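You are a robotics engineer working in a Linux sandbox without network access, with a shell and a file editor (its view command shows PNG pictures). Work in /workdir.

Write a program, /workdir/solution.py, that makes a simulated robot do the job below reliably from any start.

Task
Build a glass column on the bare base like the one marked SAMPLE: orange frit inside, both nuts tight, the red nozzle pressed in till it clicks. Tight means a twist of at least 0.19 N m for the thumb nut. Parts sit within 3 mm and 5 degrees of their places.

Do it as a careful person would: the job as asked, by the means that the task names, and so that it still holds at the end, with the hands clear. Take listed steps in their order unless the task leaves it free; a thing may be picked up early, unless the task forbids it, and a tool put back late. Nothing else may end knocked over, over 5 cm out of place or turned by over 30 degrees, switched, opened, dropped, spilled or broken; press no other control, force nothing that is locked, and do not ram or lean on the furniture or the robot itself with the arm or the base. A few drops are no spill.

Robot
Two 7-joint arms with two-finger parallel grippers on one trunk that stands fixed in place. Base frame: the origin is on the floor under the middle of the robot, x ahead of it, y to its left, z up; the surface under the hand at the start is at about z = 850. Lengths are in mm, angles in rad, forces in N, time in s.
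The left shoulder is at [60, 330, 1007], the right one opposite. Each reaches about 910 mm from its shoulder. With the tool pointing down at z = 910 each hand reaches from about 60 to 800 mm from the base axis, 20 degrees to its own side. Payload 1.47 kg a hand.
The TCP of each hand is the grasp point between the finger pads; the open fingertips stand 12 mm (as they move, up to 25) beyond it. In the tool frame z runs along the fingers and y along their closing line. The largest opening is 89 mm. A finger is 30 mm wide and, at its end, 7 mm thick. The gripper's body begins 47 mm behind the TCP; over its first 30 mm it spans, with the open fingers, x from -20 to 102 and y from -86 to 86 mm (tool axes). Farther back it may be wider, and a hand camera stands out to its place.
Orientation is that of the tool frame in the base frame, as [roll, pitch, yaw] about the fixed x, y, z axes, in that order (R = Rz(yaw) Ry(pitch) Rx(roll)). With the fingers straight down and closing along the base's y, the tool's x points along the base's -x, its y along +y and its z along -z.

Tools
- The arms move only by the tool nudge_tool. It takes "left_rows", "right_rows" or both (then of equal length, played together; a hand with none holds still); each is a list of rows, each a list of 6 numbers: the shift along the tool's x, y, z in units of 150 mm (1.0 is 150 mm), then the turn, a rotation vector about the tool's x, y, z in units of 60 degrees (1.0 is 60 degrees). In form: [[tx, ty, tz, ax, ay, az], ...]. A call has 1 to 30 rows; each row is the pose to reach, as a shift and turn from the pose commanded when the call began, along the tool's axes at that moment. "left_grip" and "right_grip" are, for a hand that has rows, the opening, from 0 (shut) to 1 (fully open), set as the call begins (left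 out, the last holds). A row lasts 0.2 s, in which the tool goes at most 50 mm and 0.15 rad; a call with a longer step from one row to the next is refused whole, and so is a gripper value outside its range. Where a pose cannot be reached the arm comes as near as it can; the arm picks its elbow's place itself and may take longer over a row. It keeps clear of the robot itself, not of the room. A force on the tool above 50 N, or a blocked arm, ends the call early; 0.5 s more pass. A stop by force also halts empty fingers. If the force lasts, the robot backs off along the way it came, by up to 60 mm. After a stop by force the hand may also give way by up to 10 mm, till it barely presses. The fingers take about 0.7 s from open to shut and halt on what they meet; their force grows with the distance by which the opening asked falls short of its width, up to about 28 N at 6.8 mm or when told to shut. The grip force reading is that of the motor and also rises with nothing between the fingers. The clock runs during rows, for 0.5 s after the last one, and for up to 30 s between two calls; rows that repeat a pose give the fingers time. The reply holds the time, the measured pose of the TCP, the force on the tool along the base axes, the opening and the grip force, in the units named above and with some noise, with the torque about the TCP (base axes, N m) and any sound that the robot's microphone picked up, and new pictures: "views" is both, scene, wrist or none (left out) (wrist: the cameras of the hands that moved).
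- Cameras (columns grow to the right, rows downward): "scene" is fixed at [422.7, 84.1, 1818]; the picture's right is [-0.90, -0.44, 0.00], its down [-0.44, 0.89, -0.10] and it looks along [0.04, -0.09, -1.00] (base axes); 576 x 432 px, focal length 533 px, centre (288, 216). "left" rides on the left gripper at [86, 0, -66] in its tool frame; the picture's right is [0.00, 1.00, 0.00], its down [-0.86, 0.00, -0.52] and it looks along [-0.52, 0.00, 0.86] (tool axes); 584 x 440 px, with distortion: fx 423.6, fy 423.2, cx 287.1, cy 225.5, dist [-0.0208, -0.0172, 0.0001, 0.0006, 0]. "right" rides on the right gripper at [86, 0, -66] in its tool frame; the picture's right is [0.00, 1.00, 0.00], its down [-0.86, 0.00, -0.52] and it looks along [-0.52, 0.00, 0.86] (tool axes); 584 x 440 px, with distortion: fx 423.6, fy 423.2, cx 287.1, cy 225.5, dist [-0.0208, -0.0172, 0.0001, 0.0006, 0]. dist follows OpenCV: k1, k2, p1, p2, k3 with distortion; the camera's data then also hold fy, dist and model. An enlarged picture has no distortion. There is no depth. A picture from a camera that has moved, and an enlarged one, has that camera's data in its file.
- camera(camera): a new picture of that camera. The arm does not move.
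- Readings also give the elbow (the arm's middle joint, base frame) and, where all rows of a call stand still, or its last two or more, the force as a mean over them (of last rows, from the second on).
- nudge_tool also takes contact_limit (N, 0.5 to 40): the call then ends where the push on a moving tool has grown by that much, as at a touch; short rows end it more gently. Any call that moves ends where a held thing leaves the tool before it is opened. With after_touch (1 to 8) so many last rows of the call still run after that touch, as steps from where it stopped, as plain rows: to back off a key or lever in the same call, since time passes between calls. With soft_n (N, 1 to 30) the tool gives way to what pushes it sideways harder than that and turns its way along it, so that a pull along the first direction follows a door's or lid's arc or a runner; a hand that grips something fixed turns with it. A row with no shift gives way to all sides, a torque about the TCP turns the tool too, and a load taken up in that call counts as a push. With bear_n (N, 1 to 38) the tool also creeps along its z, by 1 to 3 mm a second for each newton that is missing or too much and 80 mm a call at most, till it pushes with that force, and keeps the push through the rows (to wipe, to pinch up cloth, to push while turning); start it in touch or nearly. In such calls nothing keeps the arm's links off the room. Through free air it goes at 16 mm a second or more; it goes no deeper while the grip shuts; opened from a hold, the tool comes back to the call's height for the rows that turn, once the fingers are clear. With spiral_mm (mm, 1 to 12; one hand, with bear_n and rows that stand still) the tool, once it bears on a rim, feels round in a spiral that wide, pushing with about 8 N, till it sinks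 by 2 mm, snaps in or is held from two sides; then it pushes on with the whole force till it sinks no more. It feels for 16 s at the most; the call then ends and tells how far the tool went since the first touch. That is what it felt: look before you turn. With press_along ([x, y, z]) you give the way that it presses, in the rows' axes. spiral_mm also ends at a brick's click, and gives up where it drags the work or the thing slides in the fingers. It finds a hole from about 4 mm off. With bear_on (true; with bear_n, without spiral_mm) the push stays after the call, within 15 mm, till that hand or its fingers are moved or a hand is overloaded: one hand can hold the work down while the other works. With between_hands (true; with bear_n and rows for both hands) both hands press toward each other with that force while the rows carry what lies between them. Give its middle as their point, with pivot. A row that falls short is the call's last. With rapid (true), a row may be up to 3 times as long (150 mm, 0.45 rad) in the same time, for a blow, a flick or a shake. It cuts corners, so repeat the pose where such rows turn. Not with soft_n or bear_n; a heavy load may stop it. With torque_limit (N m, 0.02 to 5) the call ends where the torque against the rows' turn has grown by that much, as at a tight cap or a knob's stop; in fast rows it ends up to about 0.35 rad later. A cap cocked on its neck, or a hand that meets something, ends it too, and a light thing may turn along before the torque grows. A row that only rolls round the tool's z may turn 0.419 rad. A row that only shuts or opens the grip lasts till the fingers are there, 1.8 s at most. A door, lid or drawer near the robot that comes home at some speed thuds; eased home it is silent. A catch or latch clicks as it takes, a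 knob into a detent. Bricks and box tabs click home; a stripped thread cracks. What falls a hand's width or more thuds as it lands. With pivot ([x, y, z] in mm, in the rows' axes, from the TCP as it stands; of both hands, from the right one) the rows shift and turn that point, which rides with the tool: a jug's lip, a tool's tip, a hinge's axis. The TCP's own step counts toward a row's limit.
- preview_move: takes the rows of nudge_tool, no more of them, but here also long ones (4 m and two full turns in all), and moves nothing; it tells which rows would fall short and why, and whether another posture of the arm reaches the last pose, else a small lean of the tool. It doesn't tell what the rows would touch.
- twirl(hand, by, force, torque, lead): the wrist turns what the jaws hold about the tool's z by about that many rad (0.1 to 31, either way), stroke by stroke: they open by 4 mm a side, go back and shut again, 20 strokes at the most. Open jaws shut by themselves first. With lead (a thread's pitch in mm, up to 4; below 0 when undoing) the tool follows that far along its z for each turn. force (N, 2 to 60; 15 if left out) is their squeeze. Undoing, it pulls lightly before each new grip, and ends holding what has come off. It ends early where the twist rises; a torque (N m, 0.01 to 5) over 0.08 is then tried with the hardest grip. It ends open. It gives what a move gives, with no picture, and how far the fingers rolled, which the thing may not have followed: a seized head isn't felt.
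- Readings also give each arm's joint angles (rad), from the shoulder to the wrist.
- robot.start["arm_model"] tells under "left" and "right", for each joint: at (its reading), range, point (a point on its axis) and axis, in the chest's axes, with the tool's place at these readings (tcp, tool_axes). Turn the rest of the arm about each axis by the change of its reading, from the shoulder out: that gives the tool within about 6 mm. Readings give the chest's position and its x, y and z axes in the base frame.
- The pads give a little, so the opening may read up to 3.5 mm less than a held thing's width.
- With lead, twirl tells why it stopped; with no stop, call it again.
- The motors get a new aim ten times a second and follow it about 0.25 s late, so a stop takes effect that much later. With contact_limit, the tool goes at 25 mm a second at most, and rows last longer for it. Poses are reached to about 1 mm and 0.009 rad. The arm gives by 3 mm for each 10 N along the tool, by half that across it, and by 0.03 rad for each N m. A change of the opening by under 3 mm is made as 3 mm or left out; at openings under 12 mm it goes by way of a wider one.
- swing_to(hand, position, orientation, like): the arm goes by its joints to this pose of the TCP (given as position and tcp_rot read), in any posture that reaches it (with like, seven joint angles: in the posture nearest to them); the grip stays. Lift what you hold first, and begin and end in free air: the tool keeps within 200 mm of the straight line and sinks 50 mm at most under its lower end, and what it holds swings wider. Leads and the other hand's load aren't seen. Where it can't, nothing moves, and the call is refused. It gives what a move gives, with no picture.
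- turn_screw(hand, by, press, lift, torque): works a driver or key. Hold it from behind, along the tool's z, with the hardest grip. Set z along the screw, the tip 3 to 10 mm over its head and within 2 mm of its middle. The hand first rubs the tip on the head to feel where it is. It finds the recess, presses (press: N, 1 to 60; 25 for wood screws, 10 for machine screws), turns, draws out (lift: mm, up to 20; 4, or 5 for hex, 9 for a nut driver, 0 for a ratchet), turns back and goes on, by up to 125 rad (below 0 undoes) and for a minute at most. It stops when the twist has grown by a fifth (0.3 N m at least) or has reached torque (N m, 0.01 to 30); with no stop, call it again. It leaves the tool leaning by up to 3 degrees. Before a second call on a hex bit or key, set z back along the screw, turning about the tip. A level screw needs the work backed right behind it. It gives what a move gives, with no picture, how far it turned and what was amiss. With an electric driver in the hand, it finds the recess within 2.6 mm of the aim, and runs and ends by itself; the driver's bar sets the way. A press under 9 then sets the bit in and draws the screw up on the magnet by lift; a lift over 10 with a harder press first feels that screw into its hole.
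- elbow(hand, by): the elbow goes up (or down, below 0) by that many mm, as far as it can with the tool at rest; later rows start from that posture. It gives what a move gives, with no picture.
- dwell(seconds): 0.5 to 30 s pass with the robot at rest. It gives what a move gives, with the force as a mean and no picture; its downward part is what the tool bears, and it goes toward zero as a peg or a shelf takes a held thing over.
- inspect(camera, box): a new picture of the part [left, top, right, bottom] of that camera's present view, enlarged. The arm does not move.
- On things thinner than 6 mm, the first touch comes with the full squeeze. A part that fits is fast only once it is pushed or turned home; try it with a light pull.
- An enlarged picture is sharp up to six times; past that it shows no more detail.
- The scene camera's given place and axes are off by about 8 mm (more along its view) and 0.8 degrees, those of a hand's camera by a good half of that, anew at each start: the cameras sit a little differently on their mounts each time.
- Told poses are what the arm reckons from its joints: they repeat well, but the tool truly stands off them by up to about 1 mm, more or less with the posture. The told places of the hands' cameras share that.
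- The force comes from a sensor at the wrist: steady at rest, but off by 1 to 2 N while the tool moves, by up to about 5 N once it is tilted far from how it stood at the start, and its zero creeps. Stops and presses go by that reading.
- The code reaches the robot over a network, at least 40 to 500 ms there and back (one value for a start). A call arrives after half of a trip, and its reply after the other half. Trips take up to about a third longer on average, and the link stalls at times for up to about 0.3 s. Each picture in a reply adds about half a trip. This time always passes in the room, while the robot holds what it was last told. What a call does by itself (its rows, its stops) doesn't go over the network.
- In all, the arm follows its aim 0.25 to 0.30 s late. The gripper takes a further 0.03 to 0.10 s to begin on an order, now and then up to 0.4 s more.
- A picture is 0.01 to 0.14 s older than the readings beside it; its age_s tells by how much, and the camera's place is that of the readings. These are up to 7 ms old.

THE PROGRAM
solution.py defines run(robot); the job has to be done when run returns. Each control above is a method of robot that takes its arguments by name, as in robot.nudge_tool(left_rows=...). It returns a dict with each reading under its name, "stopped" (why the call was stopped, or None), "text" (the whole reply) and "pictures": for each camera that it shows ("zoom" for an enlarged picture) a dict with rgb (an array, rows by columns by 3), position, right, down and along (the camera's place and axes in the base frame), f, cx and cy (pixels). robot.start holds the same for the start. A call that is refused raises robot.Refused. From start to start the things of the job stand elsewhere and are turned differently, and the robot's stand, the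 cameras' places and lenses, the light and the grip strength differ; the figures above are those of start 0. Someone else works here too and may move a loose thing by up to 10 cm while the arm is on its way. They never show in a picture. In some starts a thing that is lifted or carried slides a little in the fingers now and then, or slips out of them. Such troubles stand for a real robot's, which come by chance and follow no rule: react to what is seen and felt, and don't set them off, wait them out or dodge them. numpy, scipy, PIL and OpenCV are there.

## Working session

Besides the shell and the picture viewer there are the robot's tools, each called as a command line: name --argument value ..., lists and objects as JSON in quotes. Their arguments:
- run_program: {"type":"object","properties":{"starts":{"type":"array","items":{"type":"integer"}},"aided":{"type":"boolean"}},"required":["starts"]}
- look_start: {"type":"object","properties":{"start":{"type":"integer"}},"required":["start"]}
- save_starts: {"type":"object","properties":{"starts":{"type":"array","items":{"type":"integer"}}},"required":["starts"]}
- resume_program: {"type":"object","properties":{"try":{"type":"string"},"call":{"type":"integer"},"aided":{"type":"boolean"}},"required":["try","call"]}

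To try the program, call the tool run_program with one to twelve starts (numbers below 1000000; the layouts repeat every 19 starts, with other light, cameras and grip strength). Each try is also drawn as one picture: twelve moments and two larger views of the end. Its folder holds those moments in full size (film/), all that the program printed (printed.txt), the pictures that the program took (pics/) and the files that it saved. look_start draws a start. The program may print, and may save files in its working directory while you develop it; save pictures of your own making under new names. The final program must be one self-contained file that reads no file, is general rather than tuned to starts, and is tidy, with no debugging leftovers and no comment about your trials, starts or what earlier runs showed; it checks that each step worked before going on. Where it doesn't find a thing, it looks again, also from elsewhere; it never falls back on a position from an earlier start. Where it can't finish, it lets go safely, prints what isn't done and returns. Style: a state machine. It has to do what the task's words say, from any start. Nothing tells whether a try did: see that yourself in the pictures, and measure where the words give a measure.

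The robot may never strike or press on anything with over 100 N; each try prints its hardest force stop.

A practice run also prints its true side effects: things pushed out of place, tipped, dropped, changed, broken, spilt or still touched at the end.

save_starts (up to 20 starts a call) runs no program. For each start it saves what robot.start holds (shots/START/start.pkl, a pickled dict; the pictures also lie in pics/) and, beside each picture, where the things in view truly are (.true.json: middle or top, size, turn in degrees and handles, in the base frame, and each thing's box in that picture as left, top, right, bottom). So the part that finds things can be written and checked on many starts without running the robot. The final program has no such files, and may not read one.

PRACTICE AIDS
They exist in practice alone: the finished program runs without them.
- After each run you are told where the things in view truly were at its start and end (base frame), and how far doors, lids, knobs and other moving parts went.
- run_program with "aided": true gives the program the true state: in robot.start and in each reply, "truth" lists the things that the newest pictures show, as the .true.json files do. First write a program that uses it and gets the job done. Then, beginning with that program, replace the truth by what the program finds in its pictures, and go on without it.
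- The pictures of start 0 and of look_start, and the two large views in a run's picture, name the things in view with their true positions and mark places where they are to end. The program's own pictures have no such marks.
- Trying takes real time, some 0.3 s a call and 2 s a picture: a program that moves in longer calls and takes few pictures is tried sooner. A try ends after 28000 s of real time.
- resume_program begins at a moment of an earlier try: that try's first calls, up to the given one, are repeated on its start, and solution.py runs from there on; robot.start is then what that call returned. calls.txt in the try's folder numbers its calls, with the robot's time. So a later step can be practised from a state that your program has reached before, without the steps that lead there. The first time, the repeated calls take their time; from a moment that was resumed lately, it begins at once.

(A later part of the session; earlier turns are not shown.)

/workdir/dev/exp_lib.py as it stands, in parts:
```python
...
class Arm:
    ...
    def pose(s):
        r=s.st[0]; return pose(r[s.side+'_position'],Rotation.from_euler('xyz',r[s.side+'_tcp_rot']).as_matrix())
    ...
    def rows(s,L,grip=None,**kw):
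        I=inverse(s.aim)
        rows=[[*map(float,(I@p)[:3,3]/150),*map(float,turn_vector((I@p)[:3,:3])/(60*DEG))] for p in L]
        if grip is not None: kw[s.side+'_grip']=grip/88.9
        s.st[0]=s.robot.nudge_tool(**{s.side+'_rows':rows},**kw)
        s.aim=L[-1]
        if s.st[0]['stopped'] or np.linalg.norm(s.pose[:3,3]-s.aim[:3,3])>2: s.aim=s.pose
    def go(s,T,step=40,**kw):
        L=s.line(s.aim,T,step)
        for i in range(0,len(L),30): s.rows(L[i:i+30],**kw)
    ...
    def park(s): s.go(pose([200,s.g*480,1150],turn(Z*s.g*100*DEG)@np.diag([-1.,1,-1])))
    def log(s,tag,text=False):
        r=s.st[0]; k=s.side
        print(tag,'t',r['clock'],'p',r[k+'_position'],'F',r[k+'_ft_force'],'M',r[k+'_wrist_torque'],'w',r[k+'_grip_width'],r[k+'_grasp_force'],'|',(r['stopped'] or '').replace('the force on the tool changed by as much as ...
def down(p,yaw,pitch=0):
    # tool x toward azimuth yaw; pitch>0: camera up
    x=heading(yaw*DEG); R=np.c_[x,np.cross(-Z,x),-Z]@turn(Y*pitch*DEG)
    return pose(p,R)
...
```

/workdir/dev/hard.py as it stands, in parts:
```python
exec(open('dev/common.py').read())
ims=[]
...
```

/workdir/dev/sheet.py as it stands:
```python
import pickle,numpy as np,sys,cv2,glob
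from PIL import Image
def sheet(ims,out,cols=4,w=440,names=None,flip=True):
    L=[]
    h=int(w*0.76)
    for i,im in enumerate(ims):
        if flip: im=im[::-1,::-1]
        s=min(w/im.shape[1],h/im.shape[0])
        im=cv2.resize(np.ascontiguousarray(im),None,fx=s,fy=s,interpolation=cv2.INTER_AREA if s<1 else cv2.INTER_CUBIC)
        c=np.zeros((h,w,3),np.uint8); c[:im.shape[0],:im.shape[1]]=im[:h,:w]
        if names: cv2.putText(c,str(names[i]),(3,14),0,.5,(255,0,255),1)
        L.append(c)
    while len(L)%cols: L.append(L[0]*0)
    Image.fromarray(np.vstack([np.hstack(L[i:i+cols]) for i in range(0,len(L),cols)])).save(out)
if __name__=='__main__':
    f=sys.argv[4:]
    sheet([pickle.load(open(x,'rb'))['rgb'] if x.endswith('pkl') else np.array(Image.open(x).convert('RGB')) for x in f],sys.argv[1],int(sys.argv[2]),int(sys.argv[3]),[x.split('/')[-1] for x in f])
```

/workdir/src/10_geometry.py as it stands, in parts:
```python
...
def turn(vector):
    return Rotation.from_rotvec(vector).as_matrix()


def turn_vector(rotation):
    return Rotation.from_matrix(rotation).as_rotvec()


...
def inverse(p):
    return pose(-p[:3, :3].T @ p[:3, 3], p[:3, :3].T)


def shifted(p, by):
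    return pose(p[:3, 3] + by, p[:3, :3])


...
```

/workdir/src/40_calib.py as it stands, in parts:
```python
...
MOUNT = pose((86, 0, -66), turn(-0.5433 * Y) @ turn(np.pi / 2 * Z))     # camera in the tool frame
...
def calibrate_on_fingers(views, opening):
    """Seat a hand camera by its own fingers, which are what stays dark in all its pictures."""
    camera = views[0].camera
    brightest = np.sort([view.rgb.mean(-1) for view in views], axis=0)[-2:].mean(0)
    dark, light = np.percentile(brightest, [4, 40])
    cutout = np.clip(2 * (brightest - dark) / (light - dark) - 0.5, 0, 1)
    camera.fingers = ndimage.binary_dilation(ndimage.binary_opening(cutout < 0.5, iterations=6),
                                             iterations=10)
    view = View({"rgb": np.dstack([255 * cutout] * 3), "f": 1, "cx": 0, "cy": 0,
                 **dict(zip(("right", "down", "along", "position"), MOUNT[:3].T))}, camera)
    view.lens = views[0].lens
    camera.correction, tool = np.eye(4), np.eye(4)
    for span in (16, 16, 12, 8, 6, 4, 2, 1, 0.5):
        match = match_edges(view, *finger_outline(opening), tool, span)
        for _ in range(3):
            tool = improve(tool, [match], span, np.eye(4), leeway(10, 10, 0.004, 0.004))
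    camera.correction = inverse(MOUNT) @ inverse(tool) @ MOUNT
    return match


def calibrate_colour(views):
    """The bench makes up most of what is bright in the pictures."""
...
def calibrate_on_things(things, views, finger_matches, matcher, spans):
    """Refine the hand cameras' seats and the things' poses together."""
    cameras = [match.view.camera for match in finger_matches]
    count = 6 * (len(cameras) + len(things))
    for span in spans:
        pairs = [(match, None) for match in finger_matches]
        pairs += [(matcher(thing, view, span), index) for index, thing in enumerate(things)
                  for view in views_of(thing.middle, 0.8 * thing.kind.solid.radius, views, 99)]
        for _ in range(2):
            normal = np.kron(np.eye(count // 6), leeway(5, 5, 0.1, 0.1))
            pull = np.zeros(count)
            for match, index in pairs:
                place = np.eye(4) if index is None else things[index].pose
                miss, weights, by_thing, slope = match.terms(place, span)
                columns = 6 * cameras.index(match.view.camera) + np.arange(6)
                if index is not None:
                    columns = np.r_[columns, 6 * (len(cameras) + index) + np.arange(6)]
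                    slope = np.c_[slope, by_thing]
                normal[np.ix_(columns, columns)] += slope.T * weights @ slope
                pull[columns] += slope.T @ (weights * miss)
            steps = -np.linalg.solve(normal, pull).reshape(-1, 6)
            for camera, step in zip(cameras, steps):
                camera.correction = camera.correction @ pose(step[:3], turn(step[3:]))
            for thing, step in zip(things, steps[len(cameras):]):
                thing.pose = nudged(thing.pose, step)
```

View /workdir/v/a.png

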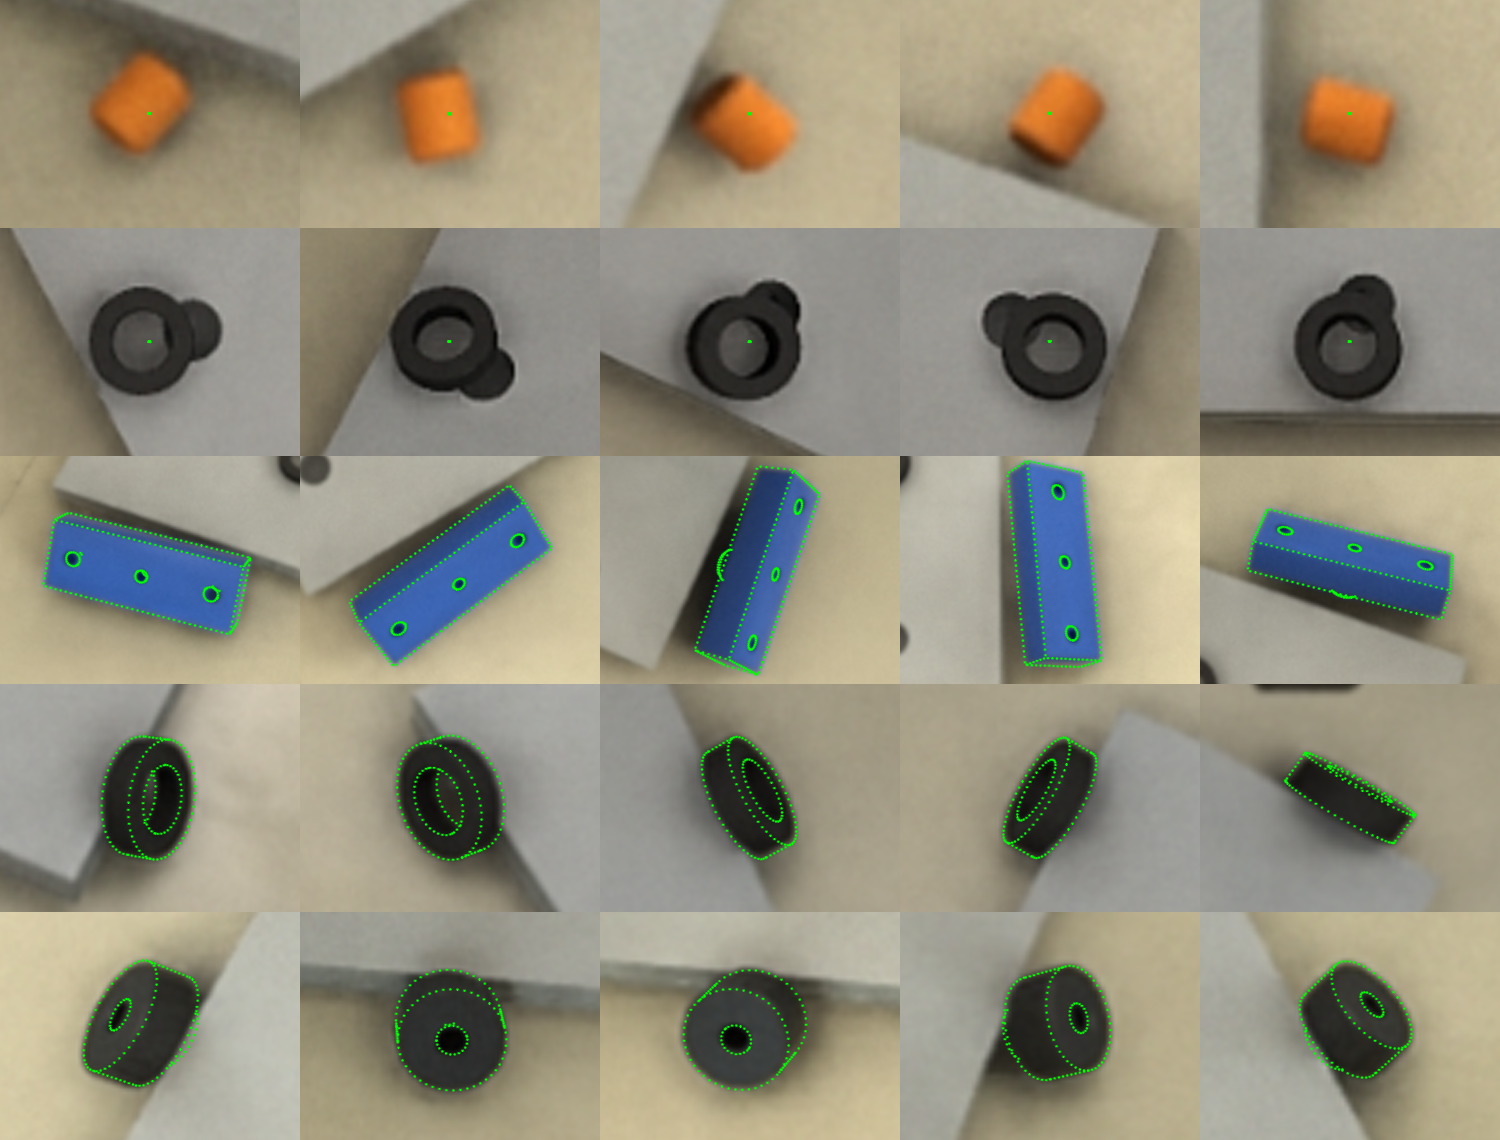

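```bash
cd /workdir && cat > dev/exp8.py <<'E'
def run(robot):
    st=[robot.start]; L,R=(Arm(robot,h,st) for h in('left','right')); L.park()
    M=pose((86, 0, -66), turn(-0.5433 * Y) @ turn(np.pi / 2 * Z))
    def cam(p): return pose(p['position'],turn(turn_vector(np.c_[p['right'],p['down'],p['along']])))@inverse(M)
    def d(A,B): D=inverse(A)@B; return np.r_[D[:3,3],1000*turn_vector(D[:3,:3])].round(1)
    for T in [down([500,-200,1080],0),down([500,-150,1080],0),down([500,-150,1060],0),down([500,-150,1060],120),down([350,-50,1060],-90,40),down([650,-250,1060],0,-20)]:
        R.go(T,views='wrist'); a=R.pose; c=cam(st[0]['pictures']['right'])
        c2=cam(robot.camera(camera='right')['pictures']['right'])
        st[0]=robot.dwell(seconds=1); b=R.pose
        print('aim',d(T,a),'cam',d(a,c),'later cam',d(c,c2),'later tool',d(a,b))
    for i in range(8):
        R.rows([shifted(R.aim,.25*X)]); print(d(T,R.aim)[:3],d(R.aim,R.pose))
E
cat src/10_geometry.py dev/exp_lib.py dev/exp8.py > solution.py
```

```text
(no output)
```

run_program --starts '[7]' --aided true

```text
start 7: the program ran to its end; ended at 48 s after 27 calls; force stops 0; side effects: none; picture: runs/021_start7/film.png
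truly, at the start (base frame, mm): column base middle [625.0, -105.0, 927.0], turned -82.0 degrees; outlet block middle [447.0, -355.0, 866.0], turned 76.0 degrees; seal ring middle [431.0, 7.0, 854.0], turned 15.0 degrees; column tube middle [477.0, -94.0, 892.0], turned -49.0 degrees; frit middle [715.0, -112.0, 858.0], turned -162.0 degrees; inlet block middle [481.0, -182.0, 862.0], turned -115.0 degrees; thumb nut middle [702.0, 186.0, 858.0], turned -129.0 degrees; thumb nut middle [543.0, -270.0, 858.0], turned 89.0 degrees; inlet nozzle middle [495.0, 9.0, 865.0], turned -30.0 degrees; column parts board middle [600.0, 115.0, 858.0], turned -90.0 degrees
truly, at the end (base frame, mm): column base middle [625.0, -105.0, 927.0], turned -82.0 degrees; outlet block middle [447.0, -355.0, 866.0], turned 76.0 degrees; seal ring middle [431.0, 7.0, 854.0], turned 15.0 degrees; column tube middle [477.0, -94.0, 892.0], turned -49.0 degrees; frit middle [715.0, -112.0, 858.0], turned -162.0 degrees; inlet block middle [481.0, -182.0, 862.0], turned -115.0 degrees; thumb nut middle [702.0, 186.0, 858.0], turned -129.0 degrees; thumb nut middle [543.0, -270.0, 858.0], turned 89.0 degrees; inlet nozzle middle [495.0, 9.0, 865.0], turned -30.0 degrees; lab cleaner bottle trigger middle [793.0, -345.0, 1030.0], turned to -0.0 degrees (shut 0.0, open 20.0); sponge middle [800.0, -240.0, 866.0]; lab cleaner bottle middle [820.0, -360.0, 962.0], turned -30.0 degrees; dial middle [830.0, -130.0, 898.0], turned to 0.0 degrees (shut 0.0, open 355.0); kitchen timer middle [830.0, -130.0, 867.0], turned -90.0 degrees; beaker middle [810.0, -20.0, 898.0], turned -90.0 degrees; column parts board middle [600.0, 115.0, 858.0], turned -90.0 degrees
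truly, parts that move: lab cleaner bottle trigger turns from 0 (shut) to 20 (open) degrees: -0 at the start, -0 to -0 on the way, -0 at the end; dial turns from 0 (shut) to 355 (open) degrees: 0 at the start, 0 to 0 on the way, 0 at the end
aim [-0.5 -0.1  0.  -1.6 -4.  -0. ] cam [-0.3  0.8  1.   0.7  0.3  0.1] later cam [ 0.2 -0.   0.2 -0.   0.7 -1.1] later tool [ 0.2  0.  -0.1 -0.   0.  -2. ]
aim [ 0.  -0.7 -0.4 -3.6 -4.  -0. ] cam [-0.6  1.   1.1  1.2  1.6 -1.1] later cam [-0.  -0.   0.2  1.2 -0.3 -0.5] later tool [-0.1 -0.   0.2  2.   0.  -2. ]
aim [-0.3 -0.7 -0.7 -1.6 -4.  -2. ] cam [-0.5  1.1  1.2  1.1  1.9  0.8] later cam [-0.  -0.1  0.5 -0.3 -0.4 -0.1] later tool [ 0.  -0.1  0.4  0.   0.   0. ]
aim [ 0.8  0.  -0.5 -0.6  0.  -6.6] cam [-1.5 -0.5  1.2 -0.7 -0.1 -1.1] later cam [ 0.1  0.  -0.   0.1 -0.2  2.7] later tool [ 0.  -0.   0.1  1.2  0.   3. ]
aim [-0.3 -0.3 -0.3  1.  -2.1  5.5] cam [ 0.4  0.1  1.6  1.2 -0.2 -0.7] later cam [ 0.  -0.  -0.1 -0.4 -0.6 -3. ] later tool [ 0.1 -0.  -0.1 -0.2 -0.  -4.6]
aim [-34.2 -23.7  13.2 -78.8  48.  215.1] cam [-0.3  1.   1.1  1.2  0.7 -0.5] later cam [-0.3 -0.4 -0.  -0.6  0.2  0.7] later tool [-0.4 -0.3 -0.   0.3  0.8  1.1]
[-33.9 -23.7  13.1] [-0.7 -0.3 -0.1  0.3  0.8  1.1]
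[-33.7 -23.7  13. ] [-0.9 -0.2  0.1  0.3  0.8  1.1]
[-33.4 -23.7  12.9] [-1.1 -0.2  0.2  0.3  0.8  1.1]
[-33.2 -23.7  12.8] [-1.4 -0.1  0.2  0.3  0.8  1.1]
[-33.  -23.7  12.7] [-1.6 -0.1  0.2  0.3  0.8  1.1]
[-32.7 -23.7  12.7] [-0.6 -0.1 -0.8  0.3  1.8  1.2]
[-32.5 -23.7  12.6] [-1.  -0.2 -0.2 -1.4 -1.3  1.7]
[-32.3 -23.7  12.5] [-1.3  1.   0.5  0.6 -1.3  1.7]
```

```bash
cd /workdir && cp -r src src_v0 && cat > src/10_geometry.py <<'E'
"""Builds a glass column on the bare base, like the sample.

The hand cameras survey the bench and are calibrated on what they see. Each part is then found
by colour and shape, looked at from close by, picked up, measured in the fingers, lowered onto
its seat by sight and touch, and checked there. The thumb nuts are tightened in turns while the
other hand steadies the base, and the nozzle is pressed in until it clicks.

The job is the state machine ColumnBuilder at the end of this file.
"""

import copy
import dataclasses
import enum
import functools
import itertools

import cv2
import numpy as np
from scipy import ndimage
from scipy.spatial.transform import Rotation

X, Y, Z = np.eye(3)
DEG = np.pi / 180


# ---------------------------------------------------------------------------
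# Geometry. A pose is a 4 x 4 matrix; lengths are in mm.
# ---------------------------------------------------------------------------

def length(v):
    return np.linalg.norm(v, axis=-1)


def unit(v):
    v = np.asarray(v, float)
    return v / np.maximum(length(v)[..., None], 1e-9)


def flat(v):
    return v * (X + Y)


def turn(vector):
    return Rotation.from_rotvec(vector).as_matrix()


def turn_vector(rotation):
    return Rotation.from_matrix(rotation).as_rotvec()


def angle(a, b):
    return float(np.arccos(np.clip(unit(a) @ unit(b), -1, 1)))


def swing(a, b):
    """The rotation vector of the shortest turn from direction a to b."""
    return unit(np.cross(a, b)) * angle(a, b)


def heading(azimuth):
    return np.array([np.cos(azimuth), np.sin(azimuth), 0.0])


def azimuth_of(v):
    return float(np.arctan2(v[1], v[0]))


def pose(position=(0, 0, 0), rotation=np.eye(3)):
    result = np.eye(4)
    result[:3, :3] = rotation
    result[:3, 3] = position
    return result


def turning(vector):
    return pose(rotation=turn(vector))


def inverse(p):
    return pose(-p[:3, :3].T @ p[:3, 3], p[:3, :3].T)


def shifted(p, by):
    return pose(p[:3, 3] + by, p[:3, :3])


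def nudged(p, step):
    """The pose after a shift and a turn about its own origin, both along the base's axes."""
    return pose(p[:3, 3] + step[:3], turn(step[3:]) @ p[:3, :3])


def step_between(a, b):
    """The step that nudges pose a into pose b."""
    return np.r_[b[:3, 3] - a[:3, 3], turn_vector(b[:3, :3] @ a[:3, :3].T)]


def apply(p, points):
    return np.asarray(points) @ p[:3, :3].T + p[:3, 3]


def lattice(*axes):
    return np.stack(np.meshgrid(*axes, indexing="ij"), -1).reshape(-1, len(axes)).astype(float)
E
cat > src/20_shapes.py <<'E'


# ---------------------------------------------------------------------------
# Shapes, used both to recognise things and to keep clear of them.
# ---------------------------------------------------------------------------

def segment(a, b, step):
    """Points along a straight edge, each with the edge's direction."""
    a, b = np.asarray(a, float), np.asarray(b, float)
    count = max(1, int(round(length(b - a) / step)))
    share = (np.arange(count)[:, None] + 0.5) / count
    return np.hstack([a + share * (b - a), np.tile(unit(b - a), (count, 1))])


class Box:
    def __init__(self, low, high):
        self.middle = (np.array(low, float) + high) / 2
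        self.half = abs(np.array(high, float) - low) / 2
        self.corners = self.middle + self.half * lattice(*[(-1, 1)] * 3)

    def moved(self, by):
        return Box(self.middle + by - self.half, self.middle + by + self.half)

    def depth(self, points):
        return (self.half - abs(points - self.middle)).min(-1)

    def creases(self):
        return [segment(a, b, 2.5) for a, b in itertools.combinations(self.corners, 2)
                if np.count_nonzero(a - b) == 1]

    def flanks(self, eye):
        return []

    def skin(self, step):
        points = lattice(*[np.linspace(-1, 1, int(np.ceil(2 * h / step)) + 1) for h in self.half])
        return self.middle + self.half * points[abs(points).max(1) == 1]


class Lathe:
    """A turned shape: (radius, z) pairs from the bottom up, about an upright axis at x."""

    def __init__(self, *profile, x=0.0):
        self.radii, self.levels = np.array(profile, float).T
        self.foot = x * X
        self.corners = np.vstack([self.circle(r, z, 24)[:, :3] for r, z in profile])

    def moved(self, by):
        return Lathe(*zip(self.radii, self.levels + by[2]), x=self.foot[0] + by[0])

    def circle(self, radius, level, count):
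        around = np.arange(count) * 2 * np.pi / count
        out = np.c_[np.cos(around), np.sin(around), 0 * around]
        return np.hstack([self.foot + radius * out + level * Z, np.cross(Z, out)])

    def depth(self, points):
        x, y, z = np.moveaxis(points - self.foot, -1, 0)
        return np.min([np.interp(z, self.levels, self.radii) - np.hypot(x, y),
                       z - self.levels[0], self.levels[-1] - z], axis=0)

    def creases(self):
        return [self.circle(r, z, int(12 + 3 * r)) for r, z in zip(self.radii, self.levels)]

    def flanks(self, eye):
        """The lines along which the straight stretches are seen edge on from the eye."""
        lines = []
        toward = flat(eye - self.foot)
        for radius, next_radius, low, high in zip(self.radii, self.radii[1:],
                                                  self.levels, self.levels[1:]):
            if radius == next_radius and radius < length(toward):
                for side in (-1, 1):
                    way = heading(azimuth_of(toward) + side * np.arccos(radius / length(toward)))
                    foot = self.foot + radius * way
                    lines.append(segment(foot + low * Z, foot + high * Z, 1 + (high - low) / 70))
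        return lines

    def skin(self, step):
        low, high = self.levels[[0, -1]]
        return np.vstack([self.circle(np.interp(z, self.levels, self.radii), z, 24)[:, :3]
                          for z in np.linspace(low, high, int(np.ceil((high - low) / step)) + 1)])


class Solid:
    """A union of boxes and turned shapes, less its bores."""

    def __init__(self, *pieces, bores=(), clear=False):
        self.pieces, self.bores, self.clear = pieces, tuple(bores), clear
        self.corners = np.vstack([piece.corners for piece in pieces])
        self.radius = length(self.corners).max()

    def joined(self, other, at):
        return Solid(*self.pieces, *[piece.moved(at) for piece in other.pieces],
                     bores=[*self.bores, *[bore.moved(at) for bore in other.bores]])

    @functools.cached_property
    def creases(self):
        return np.vstack([line for piece in self.pieces + self.bores for line in piece.creases()])

    @functools.cached_property
    def skin(self):
        return np.vstack([piece.skin(4) for piece in self.pieces])

    def hulls(self, place):
        """The corners of each convex piece, with the solid at that pose."""
        return [apply(place, piece.corners) for piece in self.pieces]

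    def edges(self, eye):
        """Points and directions of the edges that are in sight from the eye."""
        lines = np.vstack([self.creases] + [line for piece in self.pieces + self.bores
                                            for line in piece.flanks(eye)])
        if not self.clear:
            steps = np.geomspace(0.5, 2 * self.radius, 12 + int(self.radius / 4))
            sight = lines[:, :3] + steps[:, None, None] * unit(eye - lines[:, :3])
            inside = np.any([piece.depth(sight) > 0.05 for piece in self.pieces], axis=0)
            for bore in self.bores:
                inside &= bore.depth(sight) < -0.05
            lines = lines[~inside.any(0)]
        return lines[:, :3], lines[:, 3:]


def tip_reach(opening):
    """How far the fingertips stand beyond the TCP; the fingers swing on 55 mm links."""
    return np.sqrt(55 ** 2 - (opening / 2 - 9) ** 2) - 30.0


@functools.lru_cache(maxsize=None)
def fingers(opening):
    """The fingers with their links, in the tool frame."""
    half, tip = opening / 2, tip_reach(opening)
    return Solid(*[Box((-width, side * inner, tip - back), (width, side * outer, tip - front))
                   for side in (-1, 1) for width, inner, outer, front, back in
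                   ((15.5, half, half + 7, 0, 39), (8, half + 7, half + 13.5, 7, 39),
                    (15, half, half + 20, 38, 74), (9, half + 20, half + 34, 49, 74),
                    (7, half + 34, 56 + 0.68 * half, 57, 90))])


@functools.lru_cache(maxsize=None)
def hand(opening):
    """The fingers, the gripper's body, the camera and the arm's last link, in the tool frame."""
    return Solid(*fingers(opening).pieces,
                 Box((-25, -50, -72), (25, 50, -48)), Box((-29, -50, -98), (29, 50, -72)),
                 Box((-38, -50, -150), (38, 50, -98)), Box((-56, -17, -115), (-30, 17, -79)),
                 Box((38, -6, -120), (74, 6, -86)), Box((73, -15, -96), (105, 15, -62)),
                 Lathe((50, -300), (50, -150)))


# ---------------------------------------------------------------------------
# The parts, and the order in which they go together.
# ---------------------------------------------------------------------------

ROD_X = 33.0            # each rod stands this far from the column's axis
NUT_HOME = 140.0        # a tight nut's middle over that of the base plate
THREAD_PITCH = 1.0


def at_rods(*profile):
    return [Lathe(*profile, x=x) for x in (-ROD_X, ROD_X)]


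@dataclasses.dataclass(frozen=True, eq=False)
class Kind:
    """A kind of thing. Its frame lies in its middle, with z up as it sits in the column."""
    name: str
    colour: str
    solid: Solid
    width: float = 0.0          # between the pads
    squeeze: float = 7.0        # by how much the grip is asked to fall short of the width
    tip_levels: tuple = ()      # the z down to which the fingertips may reach, the best first
    round: bool = True
    reversible: bool = False    # the same either way up


PLATE = Box((-56, -42, -7), (56, 42, 7))
BARE_BASE = Solid(PLATE, *at_rods((3, 7), (3, 147), (2, 148)))
BASE = Kind("base", "slate", Solid(PLATE), round=False)
BOARD = Kind("parts board", "grey", Solid(Box((-80, -80, -8), (80, 80, 8))), round=False)
OUTLET = Kind("outlet block", "white",
              Solid(Box((-45, -16, -16), (45, 16, 0)), Lathe((7.5, 0), (7.5, 14.5), (6, 16)),
                    bores=at_rods((3.3, -16), (3.3, 0))),
              width=32, tip_levels=(-12, -8, -5), round=False)
RING = Kind("seal ring", "black",
            Solid(Lathe((13.9, -3.8), (13.9, 3.8)), bores=[Lathe((8, -3.8), (8, 3.8))]),
            width=28, squeeze=3.5, tip_levels=(-2.5, -1.5), reversible=True)
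TUBE = Kind("glass tube", "glass",
            Solid(Lathe((12, -42.5), (12, 42.5)), bores=[Lathe((7.9, -42.5), (7.9, 42.5))],
                  clear=True),
            width=24, squeeze=6, tip_levels=(15, 25), reversible=True)
FRIT = Kind("frit", "orange", Solid(Lathe((6, -8), (7.2, -6.8), (7.2, 6.8), (6, 8))),
            width=14.4, squeeze=5, tip_levels=(-1.5, 1), reversible=True)
INLET = Kind("inlet block", "blue",
             Solid(Box((-45, -16, -4), (45, 16, 12)), Lathe((6, -12), (7.5, -10.5), (7.5, -4)),
                   bores=[*at_rods((3.3, -4), (3.3, 12)), Lathe((2.8, 2), (2.8, 12))]),
             width=32, tip_levels=(-1, 3, 6, 7.5), round=False)
NUT = Kind("thumb nut", "black",
           Solid(Lathe((12.3, -3.4), (12.3, 7.9)), Lathe((6.7, -8), (6.7, -3.4)),
                 bores=[Lathe((3.5, -8), (3.5, 7.9))]),
           width=25, squeeze=9, tip_levels=(-4, -1, 2))
NOZZLE = Kind("nozzle", "red",
              Solid(Lathe((7, -7.5), (7, 12.5), (4.2, 15.5)), Lathe((2.55, -15.3), (2.55, -7.5))),
              width=14, tip_levels=(-3, 1, 4))


@dataclasses.dataclass(frozen=True, eq=False)
class Fitting:
    """How a part goes onto the column, in the frame of the base plate."""
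    kind: Kind
    seat: np.ndarray    # where its middle comes to rest
    entry: float        # the height over the seat at which it meets what guides it
    slide: float = 0.0  # the greatest height over the seat from which it may slide home alone


FITTINGS = (
    Fitting(OUTLET, 23 * Z, entry=141, slide=50),
    Fitting(RING, 27 * Z, entry=16, slide=8),
    Fitting(TUBE, 73.5 * Z, entry=8),
    Fitting(FRIT, 47 * Z, entry=77, slide=73),
    Fitting(INLET, 120 * Z, entry=32),
    Fitting(NUT, 145.7 * Z - ROD_X * X, entry=10.3, slide=3),
    Fitting(NUT, 145.7 * Z + ROD_X * X, entry=10.3, slide=3),
    Fitting(NOZZLE, 139.5 * Z, entry=8),
)


@dataclasses.dataclass(eq=False)
class Thing:
    kind: Kind
    pose: np.ndarray
    score: float = 0.0  # how well the pictures bear it out; 0 while it is missing

    @property
    def middle(self):
        return self.pose[:3, 3]

    @property
    def tilt(self):
        tilt = angle(self.pose[:3, 2], Z)
        return min(tilt, np.pi - tilt) if self.kind.reversible else tilt

    def hulls(self):
        return self.kind.solid.hulls(self.pose)
E
cat > src/30_views.py <<'E'


# ---------------------------------------------------------------------------
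# Pictures, and fitting shapes to them.
# ---------------------------------------------------------------------------

# Ranges of lightness, redness and blueness, see View.shades.
COLOURS = {
    "bench": ((-0.22, 0.16), (-0.022, 0.3), (-0.2, 0.045)),
    "glass": ((-0.3, 0.03), (-0.09, -0.016), (-0.05, 0.075)),
    "grey": ((-0.2, 0.16), (-0.1, -0.01), (0.075, 0.22)),
    "white": ((0.13, 2), (-0.1, 0.03), (0.03, 0.22)),
    "slate": ((-1.2, -0.25), (-0.24, -0.075), (0.1, 0.34)),
    "black": ((-4, -0.56), (-0.09, 0.09), (-0.12, 0.22)),
    "blue": ((-2, 0.1), (-2, -0.15), (0.36, 2)),
    "red": ((-3, -0.3), (0.45, 3), (-0.25, 0.3)),
    "orange": ((-2, 0.2), (0.3, 0.95), (-3, -0.38)),
}


def blur(image, sigma):
    return cv2.GaussianBlur(np.asarray(image, np.float32), (0, 0), sigma)


def dilate(image, radius):
    disc = cv2.getStructuringElement(cv2.MORPH_ELLIPSE, (2 * radius + 1,) * 2)
    return cv2.dilate(image, disc)


def sample(image, pixels):
    return cv2.remap(image, pixels.astype(np.float32), None, cv2.INTER_LINEAR)


def fill_hull(image, pixels, value):
    outline = cv2.convexHull(np.int32(np.round(16 * np.clip(pixels, -2e4, 2e4))))
    cv2.fillConvexPoly(image, outline, float(value), shift=4)


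class Camera:
    """What is learned about a camera: how it is off its told place, and its colour cast."""

    def __init__(self):
        self.correction = np.eye(4)
        self.bench_tint = np.zeros(3)


class View:
    """One picture, undistorted, with the place that it was taken from."""

    def __init__(self, picture, camera, covers=()):
        self.camera = camera
        self.covers = covers        # hulls of what is in the way: the fingers and their load
        self.lens = np.array([[picture["f"], 0, picture["cx"] - 0.5],
                              [0, picture.get("fy", picture["f"]), picture["cy"] - 0.5],
                              [0, 0, 1]])
        self.rgb = np.ascontiguousarray(picture["rgb"], np.uint8)
        if picture.get("dist") is not None:
            self.rgb = cv2.undistort(self.rgb, self.lens, np.array(picture["dist"], float))
        axes = np.c_[picture["right"], picture["down"], picture["along"]]
        self.told = pose(picture["position"], turn(turn_vector(axes)))
        self.size = np.array(self.rgb.shape[1::-1])

    @property
    def pose(self):
        return self.told @ self.camera.correction

    def project(self, points):
        seen = apply(inverse(self.pose), points) @ self.lens.T
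        return seen[..., :2] / np.maximum(seen[..., 2:], 1.0)

    def pixel_mm(self, point):
        return max(apply(inverse(self.pose), point)[2], 1.0) / self.lens[0, 0]

    def planes(self, pixels, normals):
        """For lines in the picture, the normals of their planes through the camera."""
        return unit(np.c_[normals, -(normals * pixels).sum(1)] @ self.lens)

    def silhouette(self, hulls, margin):
        image = np.zeros(self.rgb.shape[:2], np.uint8)
        for corners in hulls:
            if apply(inverse(self.pose), corners)[:, 2].min() > 5:
                fill_hull(image, self.project(corners), 1)
        return dilate(image, margin) > 0

    @functools.cached_property
    def clear(self):
        """The pixels that show the room rather than the hand."""
        return np.pad(~self.silhouette(self.covers, 7)[3:-3, 3:-3], 3)

    def uncovered(self):
        """The same view, for looking at what is in the hand."""
        view = copy.copy(self)
        view.clear = np.pad(np.ones_like(self.clear)[3:-3, 3:-3], 3)
        return view

    def shows(self, pixels):
        columns, rows = np.moveaxis(np.clip(pixels, 0, self.size - 1).astype(int), -1, 0)
        return self.clear[rows, columns]

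    @functools.cached_property
    def slopes(self):
        """The colour gradients along columns and rows, in units of the picture's grain."""
        smooth = blur(self.rgb, 0.7)
        across, down = cv2.Scharr(smooth, -1, 1, 0), cv2.Scharr(smooth, -1, 0, 1)
        grain = np.float32(max(np.median(length(across[::3, ::3])), 8.0))
        return across / grain, down / grain

    def contrast(self, pixels, across):
        """For rows of pixels, the slope across their edges, and how clearly it is an edge's."""
        dx, dy = (sample(slope, pixels) for slope in self.slopes)
        cos, sin = across.T[..., None, None].astype(np.float32)
        strength = length(dx * cos + dy * sin)
        return strength, np.maximum(strength - 2 * length(dy * cos - dx * sin) - 0.5, 0)

    @functools.cached_property
    def shades(self):
        """Lightness, redness and blueness against the bench nearby, as logarithms."""
        colour = np.log(blur(self.rgb, 0.8) + 8) - self.camera.bench_tint.astype(np.float32)
        light = colour.mean(-1, keepdims=True)
        bench = length(colour - light)[..., None] < 0.035
        level = np.percentile(light[bench] if bench.mean() > 0.03 else light, 70)
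        bench = (bench & (abs(light - level) < 0.35)).astype(np.float32)
        coarse = cv2.resize(np.dstack([bench * (colour - level), bench]), None, fx=0.125, fy=0.125,
                            interpolation=cv2.INTER_AREA)
        coarse = blur(coarse, 3.5) + 0.05 * blur(coarse, 12)
        colour -= level + cv2.resize(coarse[..., :3] / (coarse[..., 3:] + 1e-3), tuple(self.size))
        red, green, blue = np.moveaxis(colour, -1, 0)
        return np.dstack([green, red - green, blue - green])

    def mask(self, colour):
        low, high = np.array(COLOURS[colour], float).T
        return (cv2.inRange(self.shades, low, high) > 0) & self.clear


@dataclasses.dataclass
class Match:
    """Points of a shape, each paired with the plane of sight in which it was seen."""
    view: View
    points: np.ndarray
    planes: np.ndarray
    weights: np.ndarray

    def terms(self, place, slack):
        """Misses in mm, their weights, and their derivatives by the thing's and camera's pose."""
        camera = self.view.pose
        world = apply(place, self.points)
        local = apply(inverse(camera), world)
        planes = self.planes @ camera[:3, :3].T
        miss = (self.planes * local).sum(1)
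        pixel = self.view.pixel_mm(place[:3, 3])
        weights = self.weights / (1 + (miss / max(slack, 0.5 * pixel)) ** 2) ** 2
        return (miss, weights / (0.03 + 0.1 * pixel) ** 2,
                np.c_[planes, np.cross(world - place[:3, 3], planes)],
                -np.c_[self.planes, np.cross(local, self.planes)])


def visible_edges(solid, place, view):
    return solid.edges(apply(inverse(place), view.pose[:3, 3]))


def project_edges(view, points, directions, place):
    """The pixels of edge points, and the directions across their edges in the picture."""
    pixels = view.project(apply(place, points))
    along = unit(view.project(apply(place, points + 0.1 * directions)) - pixels)
    return pixels, along[:, ::-1] * [1, -1]


def match_edges(view, points, directions, place, span):
    """Pair edge points with the nearest clear edge in the picture, up to span mm across."""
    pixels, across = project_edges(view, points, directions, place)
    span = min(max(span / view.pixel_mm(place[:3, 3]), 1.2), 100)
    offsets = np.arange(-int(span) - 2, int(span) + 3)
    strength, clarity = view.contrast(pixels[:, None] + offsets[:, None] * across[:, None], across)
    before, here, after = strength[:, :-2], strength[:, 1:-1], strength[:, 2:]
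    found = offsets[1:-1] + 0.5 * (after - before) / np.maximum(2 * here - before - after, 1e-6)
    clarity = clarity[:, 1:-1] * (here >= np.maximum(before, after))
    nearness = np.exp(-np.minimum((found / span) ** 2, 50))
    best = np.arange(len(points)), np.argmax(nearness * clarity / (clarity + 8), axis=1)
    weights = (nearness * clarity / (clarity + 1))[best] * view.shows(pixels)
    seen = pixels + np.clip(found[best], -2 * span, 2 * span)[:, None] * across
    return Match(view, points, view.planes(seen, across), weights / len(points))


def leeway(across, height, tilt, spin):
    """How firmly a fit is held to its first guess: the inverse variances of a pose."""
    return np.diag(1 / np.array([across, across, height, tilt, tilt, spin]) ** 2)


def improve(place, matches, slack, guess, firmness):
    """One robust least-squares step toward the matches."""
    normal, pull = firmness.copy(), firmness @ step_between(guess, place)
    for match in matches:
        miss, weights, slope, _ = match.terms(place, slack)
        normal += slope.T * weights @ slope
        pull += slope.T @ (weights * miss)
    return nudged(place, -np.linalg.solve(normal, pull))


def edge_support(solid, place, views):
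    """The share of the shape's edges that the pictures show."""
    found = shown = 0.0
    for view in views:
        points, directions = visible_edges(solid, place, view)
        found += match_edges(view, points, directions, place, 0.6).weights.sum()
        shown += view.shows(view.project(apply(place, points))).mean()
    return found / max(shown, 0.3)


def fit_edges(solid, guess, views, firmness, span=2.5):
    """The pose near the guess that lays the shape's edges on the pictures', and its support."""
    place = guess
    for stage in np.geomspace(span, 0.5, 3):
        edges = [visible_edges(solid, place, view) for view in views]
        for _ in range(3):
            matches = [match_edges(view, *edge, place, stage) for view, edge in zip(views, edges)]
            for _ in range(2):
                place = improve(place, matches, 0.7 * stage, guess, firmness)
    return place, edge_support(solid, place, views)


def scan_edges(solid, guess, views, shifts):
    """The guess after that shift at which most of its edges meet some, and a rough score."""
    scores = np.zeros(len(shifts))
    for view in views:
        points, directions = visible_edges(solid, guess, view)
        across = project_edges(view, points, directions, guess)[1]
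        pixels = view.project(apply(guess, points)[:, None] + shifts)
        clarity = view.contrast(pixels, across)[1] * view.shows(pixels)
        scores += (clarity / (clarity + 2)).mean(0) / len(views)
    return shifted(guess, shifts[scores.argmax()]), scores.max()
E
cat > src/35_find.py <<'E'


# ---------------------------------------------------------------------------
# Finding things in pictures taken from several sides.
# ---------------------------------------------------------------------------

class Grid:
    """Square cells over all that the hands can reach; x runs down the rows, y along them."""

    LOW, SIZE = np.array([100.0, -650.0]), np.array([900, 1300])

    def __init__(self, step):
        self.step = step
        self.shape = tuple(int(n) for n in self.SIZE / step)
        self.first = self.LOW + step / 2

    def cells(self, points):
        return (points[..., :2] - self.first) / self.step

    def point(self, cell, level):
        return np.r_[self.first + self.step * np.asarray(cell), level]

    def gather(self, views, images, levels):
        """For each level and cell, the sum over the views of what the images show there."""
        total = np.zeros((len(levels), *self.shape), np.float32)
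        rows, columns = np.ogrid[:self.shape[0], :self.shape[1]]
        for view, image in zip(views, images):
            image = np.float32(image & view.clear)
            for layer, level in zip(total, levels):
                warp = view.lens @ inverse(view.pose)[:3] @ [
                    [0, self.step, self.first[0]], [self.step, 0, self.first[1]],
                    [0, 0, level], [0, 0, 1]]
                ahead = warp[2, 0] * columns > -warp[2, 1] * rows - warp[2, 2]
                layer += ahead * cv2.warpPerspective(image, warp, self.shape[::-1],
                                                     flags=cv2.INTER_LINEAR | cv2.WARP_INVERSE_MAP)
        return total


def views_of(kind, middle, views, most=6):
    """The nearest views that show the whole of a thing at that place."""
    radius = 15 if kind is TUBE else 0.8 * kind.solid.radius
    outline = middle + radius * np.array([0 * X, X, -X, Y, -Y])
    shares = [view.shows(view.project(outline)).mean() for view in views]
    least = 1 if shares.count(1) >= 3 else 0.5
    return sorted([view for view, share in zip(views, shares) if share >= least],
                  key=lambda view: view.pixel_mm(middle))[:most]


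def colour_spots(kind, views, bench_level):
    """Places where the views agree on a patch of the kind's colour and size, the best first."""
    grid, glass = Grid(2.5), kind is TUBE
    levels = bench_level + (np.arange(6, 84, 9) if glass else np.arange(3, 48, 4))
    masks = [view.mask(kind.colour) for view in views]
    voters = [mask | view.mask("bench") if glass else view.clear
              for view, mask in zip(views, masks)]
    votes = grid.gather(views, masks, levels) / (grid.gather(views, voters, levels) + 1)
    size = (5 if glass else 0.35 * kind.solid.radius) / grid.step
    plan = votes.mean(0) if glass else (votes ** 2).max(0)
    contrast = blur(plan, size) - blur(plan, 2.5 * size)
    peaks = np.argwhere((contrast == ndimage.maximum_filter(contrast, int(3 * size) + 2))
                        & (contrast > 0.05))
    spots, reach = [], int(2.5 * size)
    for i, j in sorted(peaks, key=lambda peak: -contrast[tuple(peak)]):
        column = votes[:, max(i - reach, 0):i + reach + 1, max(j - reach, 0):j + reach + 1]
        level = np.average(levels, weights=(column ** 3).sum((1, 2)) ** 3 + 1e-9)
        spots.append(grid.point((i, j), level))
    return spots


def colour_patch(kind, middle, view):
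    """The pixels of the kind's colour round a place, and which of them are not cut off."""
    radius = (kind.solid.radius + 8) / view.pixel_mm(middle)
    centre = view.project(middle)
    corner = np.maximum(centre - radius, 0).astype(int)
    window = tuple(slice(low, low + int(2 * radius) + 2) for low in corner[::-1])
    mask = ndimage.binary_opening(view.mask(kind.colour)[window])
    labels = ndimage.label(mask)[0][mask]
    pixels = np.argwhere(mask)[:, ::-1] + corner
    apart = length(pixels - centre)
    near = np.bincount(labels[apart < 0.6 * radius], minlength=labels.max(initial=0) + 1)
    keep = (near[labels] > max(0.2 * near.max(), 15)) & (apart < radius)
    whole = (apart < radius - 1.5) & ndimage.binary_erosion(view.clear[window], iterations=2)[mask]
    return pixels[keep], whole[keep]


def outline_planes(kind, middle, view):
    """Planes of sight that graze the kind's colour patch, with their weights."""
    ways = np.array([heading(a)[:2] for a in np.arange(20) * np.pi / 10])
    pixels, whole = colour_patch(kind, middle, view)
    if not len(pixels):
        return np.zeros((len(ways), 3)), np.zeros(len(ways))
    outmost = np.argmax(pixels @ ways.T, axis=0)
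    return (view.planes(pixels[outmost] + 0.3 * ways, ways) @ view.pose[:3, :3].T,
            1.0 * whole[outmost])


def attitudes(kind):
    """Rotations that sample the ways in which the kind may lie."""
    if kind in (BASE, BOARD):
        return [turn(yaw * DEG * Z) for yaw in range(0, 180, 30)]
    if kind.round:
        return [turn(yaw * DEG * Z) @ turn(tilt * DEG * Y)
                for tilt in range(0, 91 if kind.reversible else 181, 45)
                for yaw in range(0, 360 if tilt % 180 else 1, 45)]
    leans = [roll * DEG * X for roll in range(0, 360, 45)] + [side * 90 * DEG * Y for side in (-1, 1)]
    return [turn(yaw * DEG * Z) @ turn(lean) for lean in leans for yaw in range(0, 180, 45)]


def squaring(place):
    """The least turn that sets one of the pose's axes plumb."""
    axis = place[:3, np.argmax(abs(place[2, :3]))]
    return swing(axis * np.sign(axis[2]), Z)


def outline_fits(kind, middle, views):
    """Poses at which the kind's outline matches its colour patches, with their mean miss in mm."""
    planes, weights = zip(*[outline_planes(kind, middle, view) for view in views])
    offsets = np.concatenate([p @ view.pose[:3, 3] for p, view in zip(planes, views)])
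    planes, weights = np.vstack(planes), np.concatenate(weights)
    fits = []
    for rotation in attitudes(kind) if weights.mean() > 0.3 else ():
        place = pose(middle, rotation)
        firmness = leeway(10, 10, 0.002 if length(squaring(place)) < DEG else 0.15, 0.3)
        for slack in np.geomspace(10, 1.5, 9):
            corners = apply(place, kind.solid.corners)
            touching = corners[np.argmax(corners @ planes.T, axis=0)]
            miss = (touching * planes).sum(1) - offsets
            trust = weights / (1 + (miss / slack) ** 2) ** 2 / len(views)
            slope = np.c_[planes, np.cross(touching - place[:3, 3], planes)]
            place = nudged(place, -np.linalg.solve(slope.T * trust @ slope + firmness,
                                                   slope.T @ (trust * miss)))
        fits.append((place, np.average(np.minimum(abs(miss), 4), weights=weights)))
    distinct = []
    for place, miss in sorted(fits, key=lambda fit: fit[1]):
        if miss < 3.3 and not any(alike(kind, place, other) for other, _ in distinct):
            distinct.append((place, miss))
    return distinct


def alike(kind, a, b):
    """Whether two poses put the kind in about the same attitude."""
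    along = a[:3, 2] @ b[:3, 2]
    return ((abs(along) if kind.reversible else along) > np.cos(8 * DEG)
            and (kind.round or abs(a[:3, 0] @ b[:3, 0]) > np.cos(8 * DEG)))


def refit(kind, guess, views, span=2.5):
    """The thing near a guessed pose; one that stands nearly square is taken to stand square."""
    place, score = fit_edges(kind.solid, guess, views, leeway(5, 1.5, 0.1, 0.1), span)
    if length(squaring(place)) < (8 if kind.round else 4) * DEG:
        square = nudged(place, np.r_[0, 0, 0, squaring(place)])
        place, score = fit_edges(kind.solid, square, views, leeway(5, 1.5, 1e-4, 0.1), 1.0)
    return Thing(kind, place, score)


def recognise(kind, middle, views, hover):
    """The thing that best explains the views of a place.

    hover(kind, pose) tells how far a thing would be from resting on anything.
    """
    views = views_of(kind, middle, views)
    best = Thing(kind, pose(middle))
    if len(views) < 2:
        return best
    fits = outline_fits(kind, middle, views)
    if kind.round:
        fits.append((pose(middle), 0.0 if kind is TUBE else 1.0))
    shifts = lattice(*[np.arange(-6, 6.1, 1.5)] * 2, [0])
    guesses = []
    for place, miss in fits:
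        if abs(hover(kind, place)) > 2:
            place = shifted(place, -hover(kind, place) * Z)
        place, score = scan_edges(kind.solid, place, views, shifts)
        guesses.append((score - 0.04 * miss, miss, place))
    for _, miss, guess in sorted(guesses, key=lambda guess: -guess[0])[:4]:
        thing = refit(kind, guess, views)
        thing.score -= (0.04 * miss + 0.01 * thing.tilt + 0.05 * length(squaring(thing.pose))
                        + 0.04 * max(abs(hover(kind, thing.pose)) - 2.5, 0))
        best = max(best, thing, key=lambda thing: thing.score)
    return best
E
python3 - <<'E'
s=open('/workdir/src/40_calib.py').read()
s=s.replace('''    camera.fingers = ndimage.binary_dilation(ndimage.binary_opening(cutout < 0.5, iterations=6),
                                             iterations=10)
''','')
s=s.replace("views_of(thing.middle, 0.8 * thing.kind.solid.radius, views, 99)","views_of(thing.kind, thing.middle, views, len(views))")
open('/workdir/src/40_calib.py','w').write(s)
E
cat > src/50_bench.py <<'E'


# ---------------------------------------------------------------------------
# What is known about the bench.
# ---------------------------------------------------------------------------

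def convincing(thing):
    """Glass shows fewer of its edges than other things do."""
    return thing.score > (0.2 if thing.kind is TUBE else 0.35)


def sighted_edge(picture, level):
    """The x of the bench's near edge, from a picture of the scene camera."""
    view = View(picture, Camera())
    points = lattice(np.arange(150, 900, 5), np.arange(-500, 500, 5), [level])
    points = points[view.shows(view.project(points))]
    columns, rows = view.project(points).astype(int).T
    colours = np.log(blur(view.rgb, 1.5) + 1)[rows, columns]
    colours -= np.median(colours[(points[:, 0] > 500) & (abs(points[:, 1]) < 300)], axis=0)
    light = colours.mean(1)
    on_bench = (abs(light) < 0.3) & (length(colours - light[:, None]) < 0.05)
    return np.percentile(points[on_bench, 0], 2) - 10


class Relief:
    """The height of everything on the bench, as it is and widened by some margins."""

    GRID = Grid(1.0)

    def __init__(self, level, hulls, clutter=None):
        known = np.full(self.GRID.shape, level, np.float32)
        for corners in sorted(hulls, key=lambda corners: corners[:, 2].max()):
            fill_hull(known, self.GRID.cells(corners)[:, ::-1], corners[:, 2].max())
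        layers = [known]
        if clutter is not None:
            for growth in (2, 4, 8):
                layers.append(dilate(np.maximum(layers[-1], clutter + np.float32(level)), growth))
        self.heights = np.dstack(layers)

    def gaps(self, points):
        """How far the points could sink together, for each of the margins."""
        cells = np.clip(np.rint(self.GRID.cells(points)), 0, np.array(self.GRID.shape) - 1)
        rows, columns = cells.astype(int).T
        return np.array([(points[:, 2] - layer).min() for layer in self.heights[rows, columns].T])


class Bench:
    def __init__(self):
        self.level = 850.0
        self.near_edge = 0.0
        self.base, self.board = Thing(BASE, np.eye(4)), Thing(BOARD, np.eye(4))
        self.loose = [Thing(fitting.kind, np.eye(4)) for fitting in FITTINGS]
        self.fitted = []            # (kind, middle) of the parts on the base, in the base's frame
        self.clutter = np.zeros(Relief.GRID.shape, np.float32)     # heights of unknown things

    def column(self, glass=True):
        """The base with all that is on it so far."""
        solid = BARE_BASE
        for kind, middle in self.fitted:
            if glass or kind not in (TUBE, FRIT):
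                solid = solid.joined(kind.solid, middle)
        return solid

    def hulls(self, parts):
        hulls = self.column().hulls(self.base.pose) if self.base.score else []
        return hulls + [hull for thing in (self.board, *parts) if thing.score
                        for hull in thing.hulls()]

    def relief(self, without=None):
        parts = [part for part in self.loose if part is not without]
        return Relief(self.level, self.hulls(parts), self.clutter)

    def candidates(self, kind, views):
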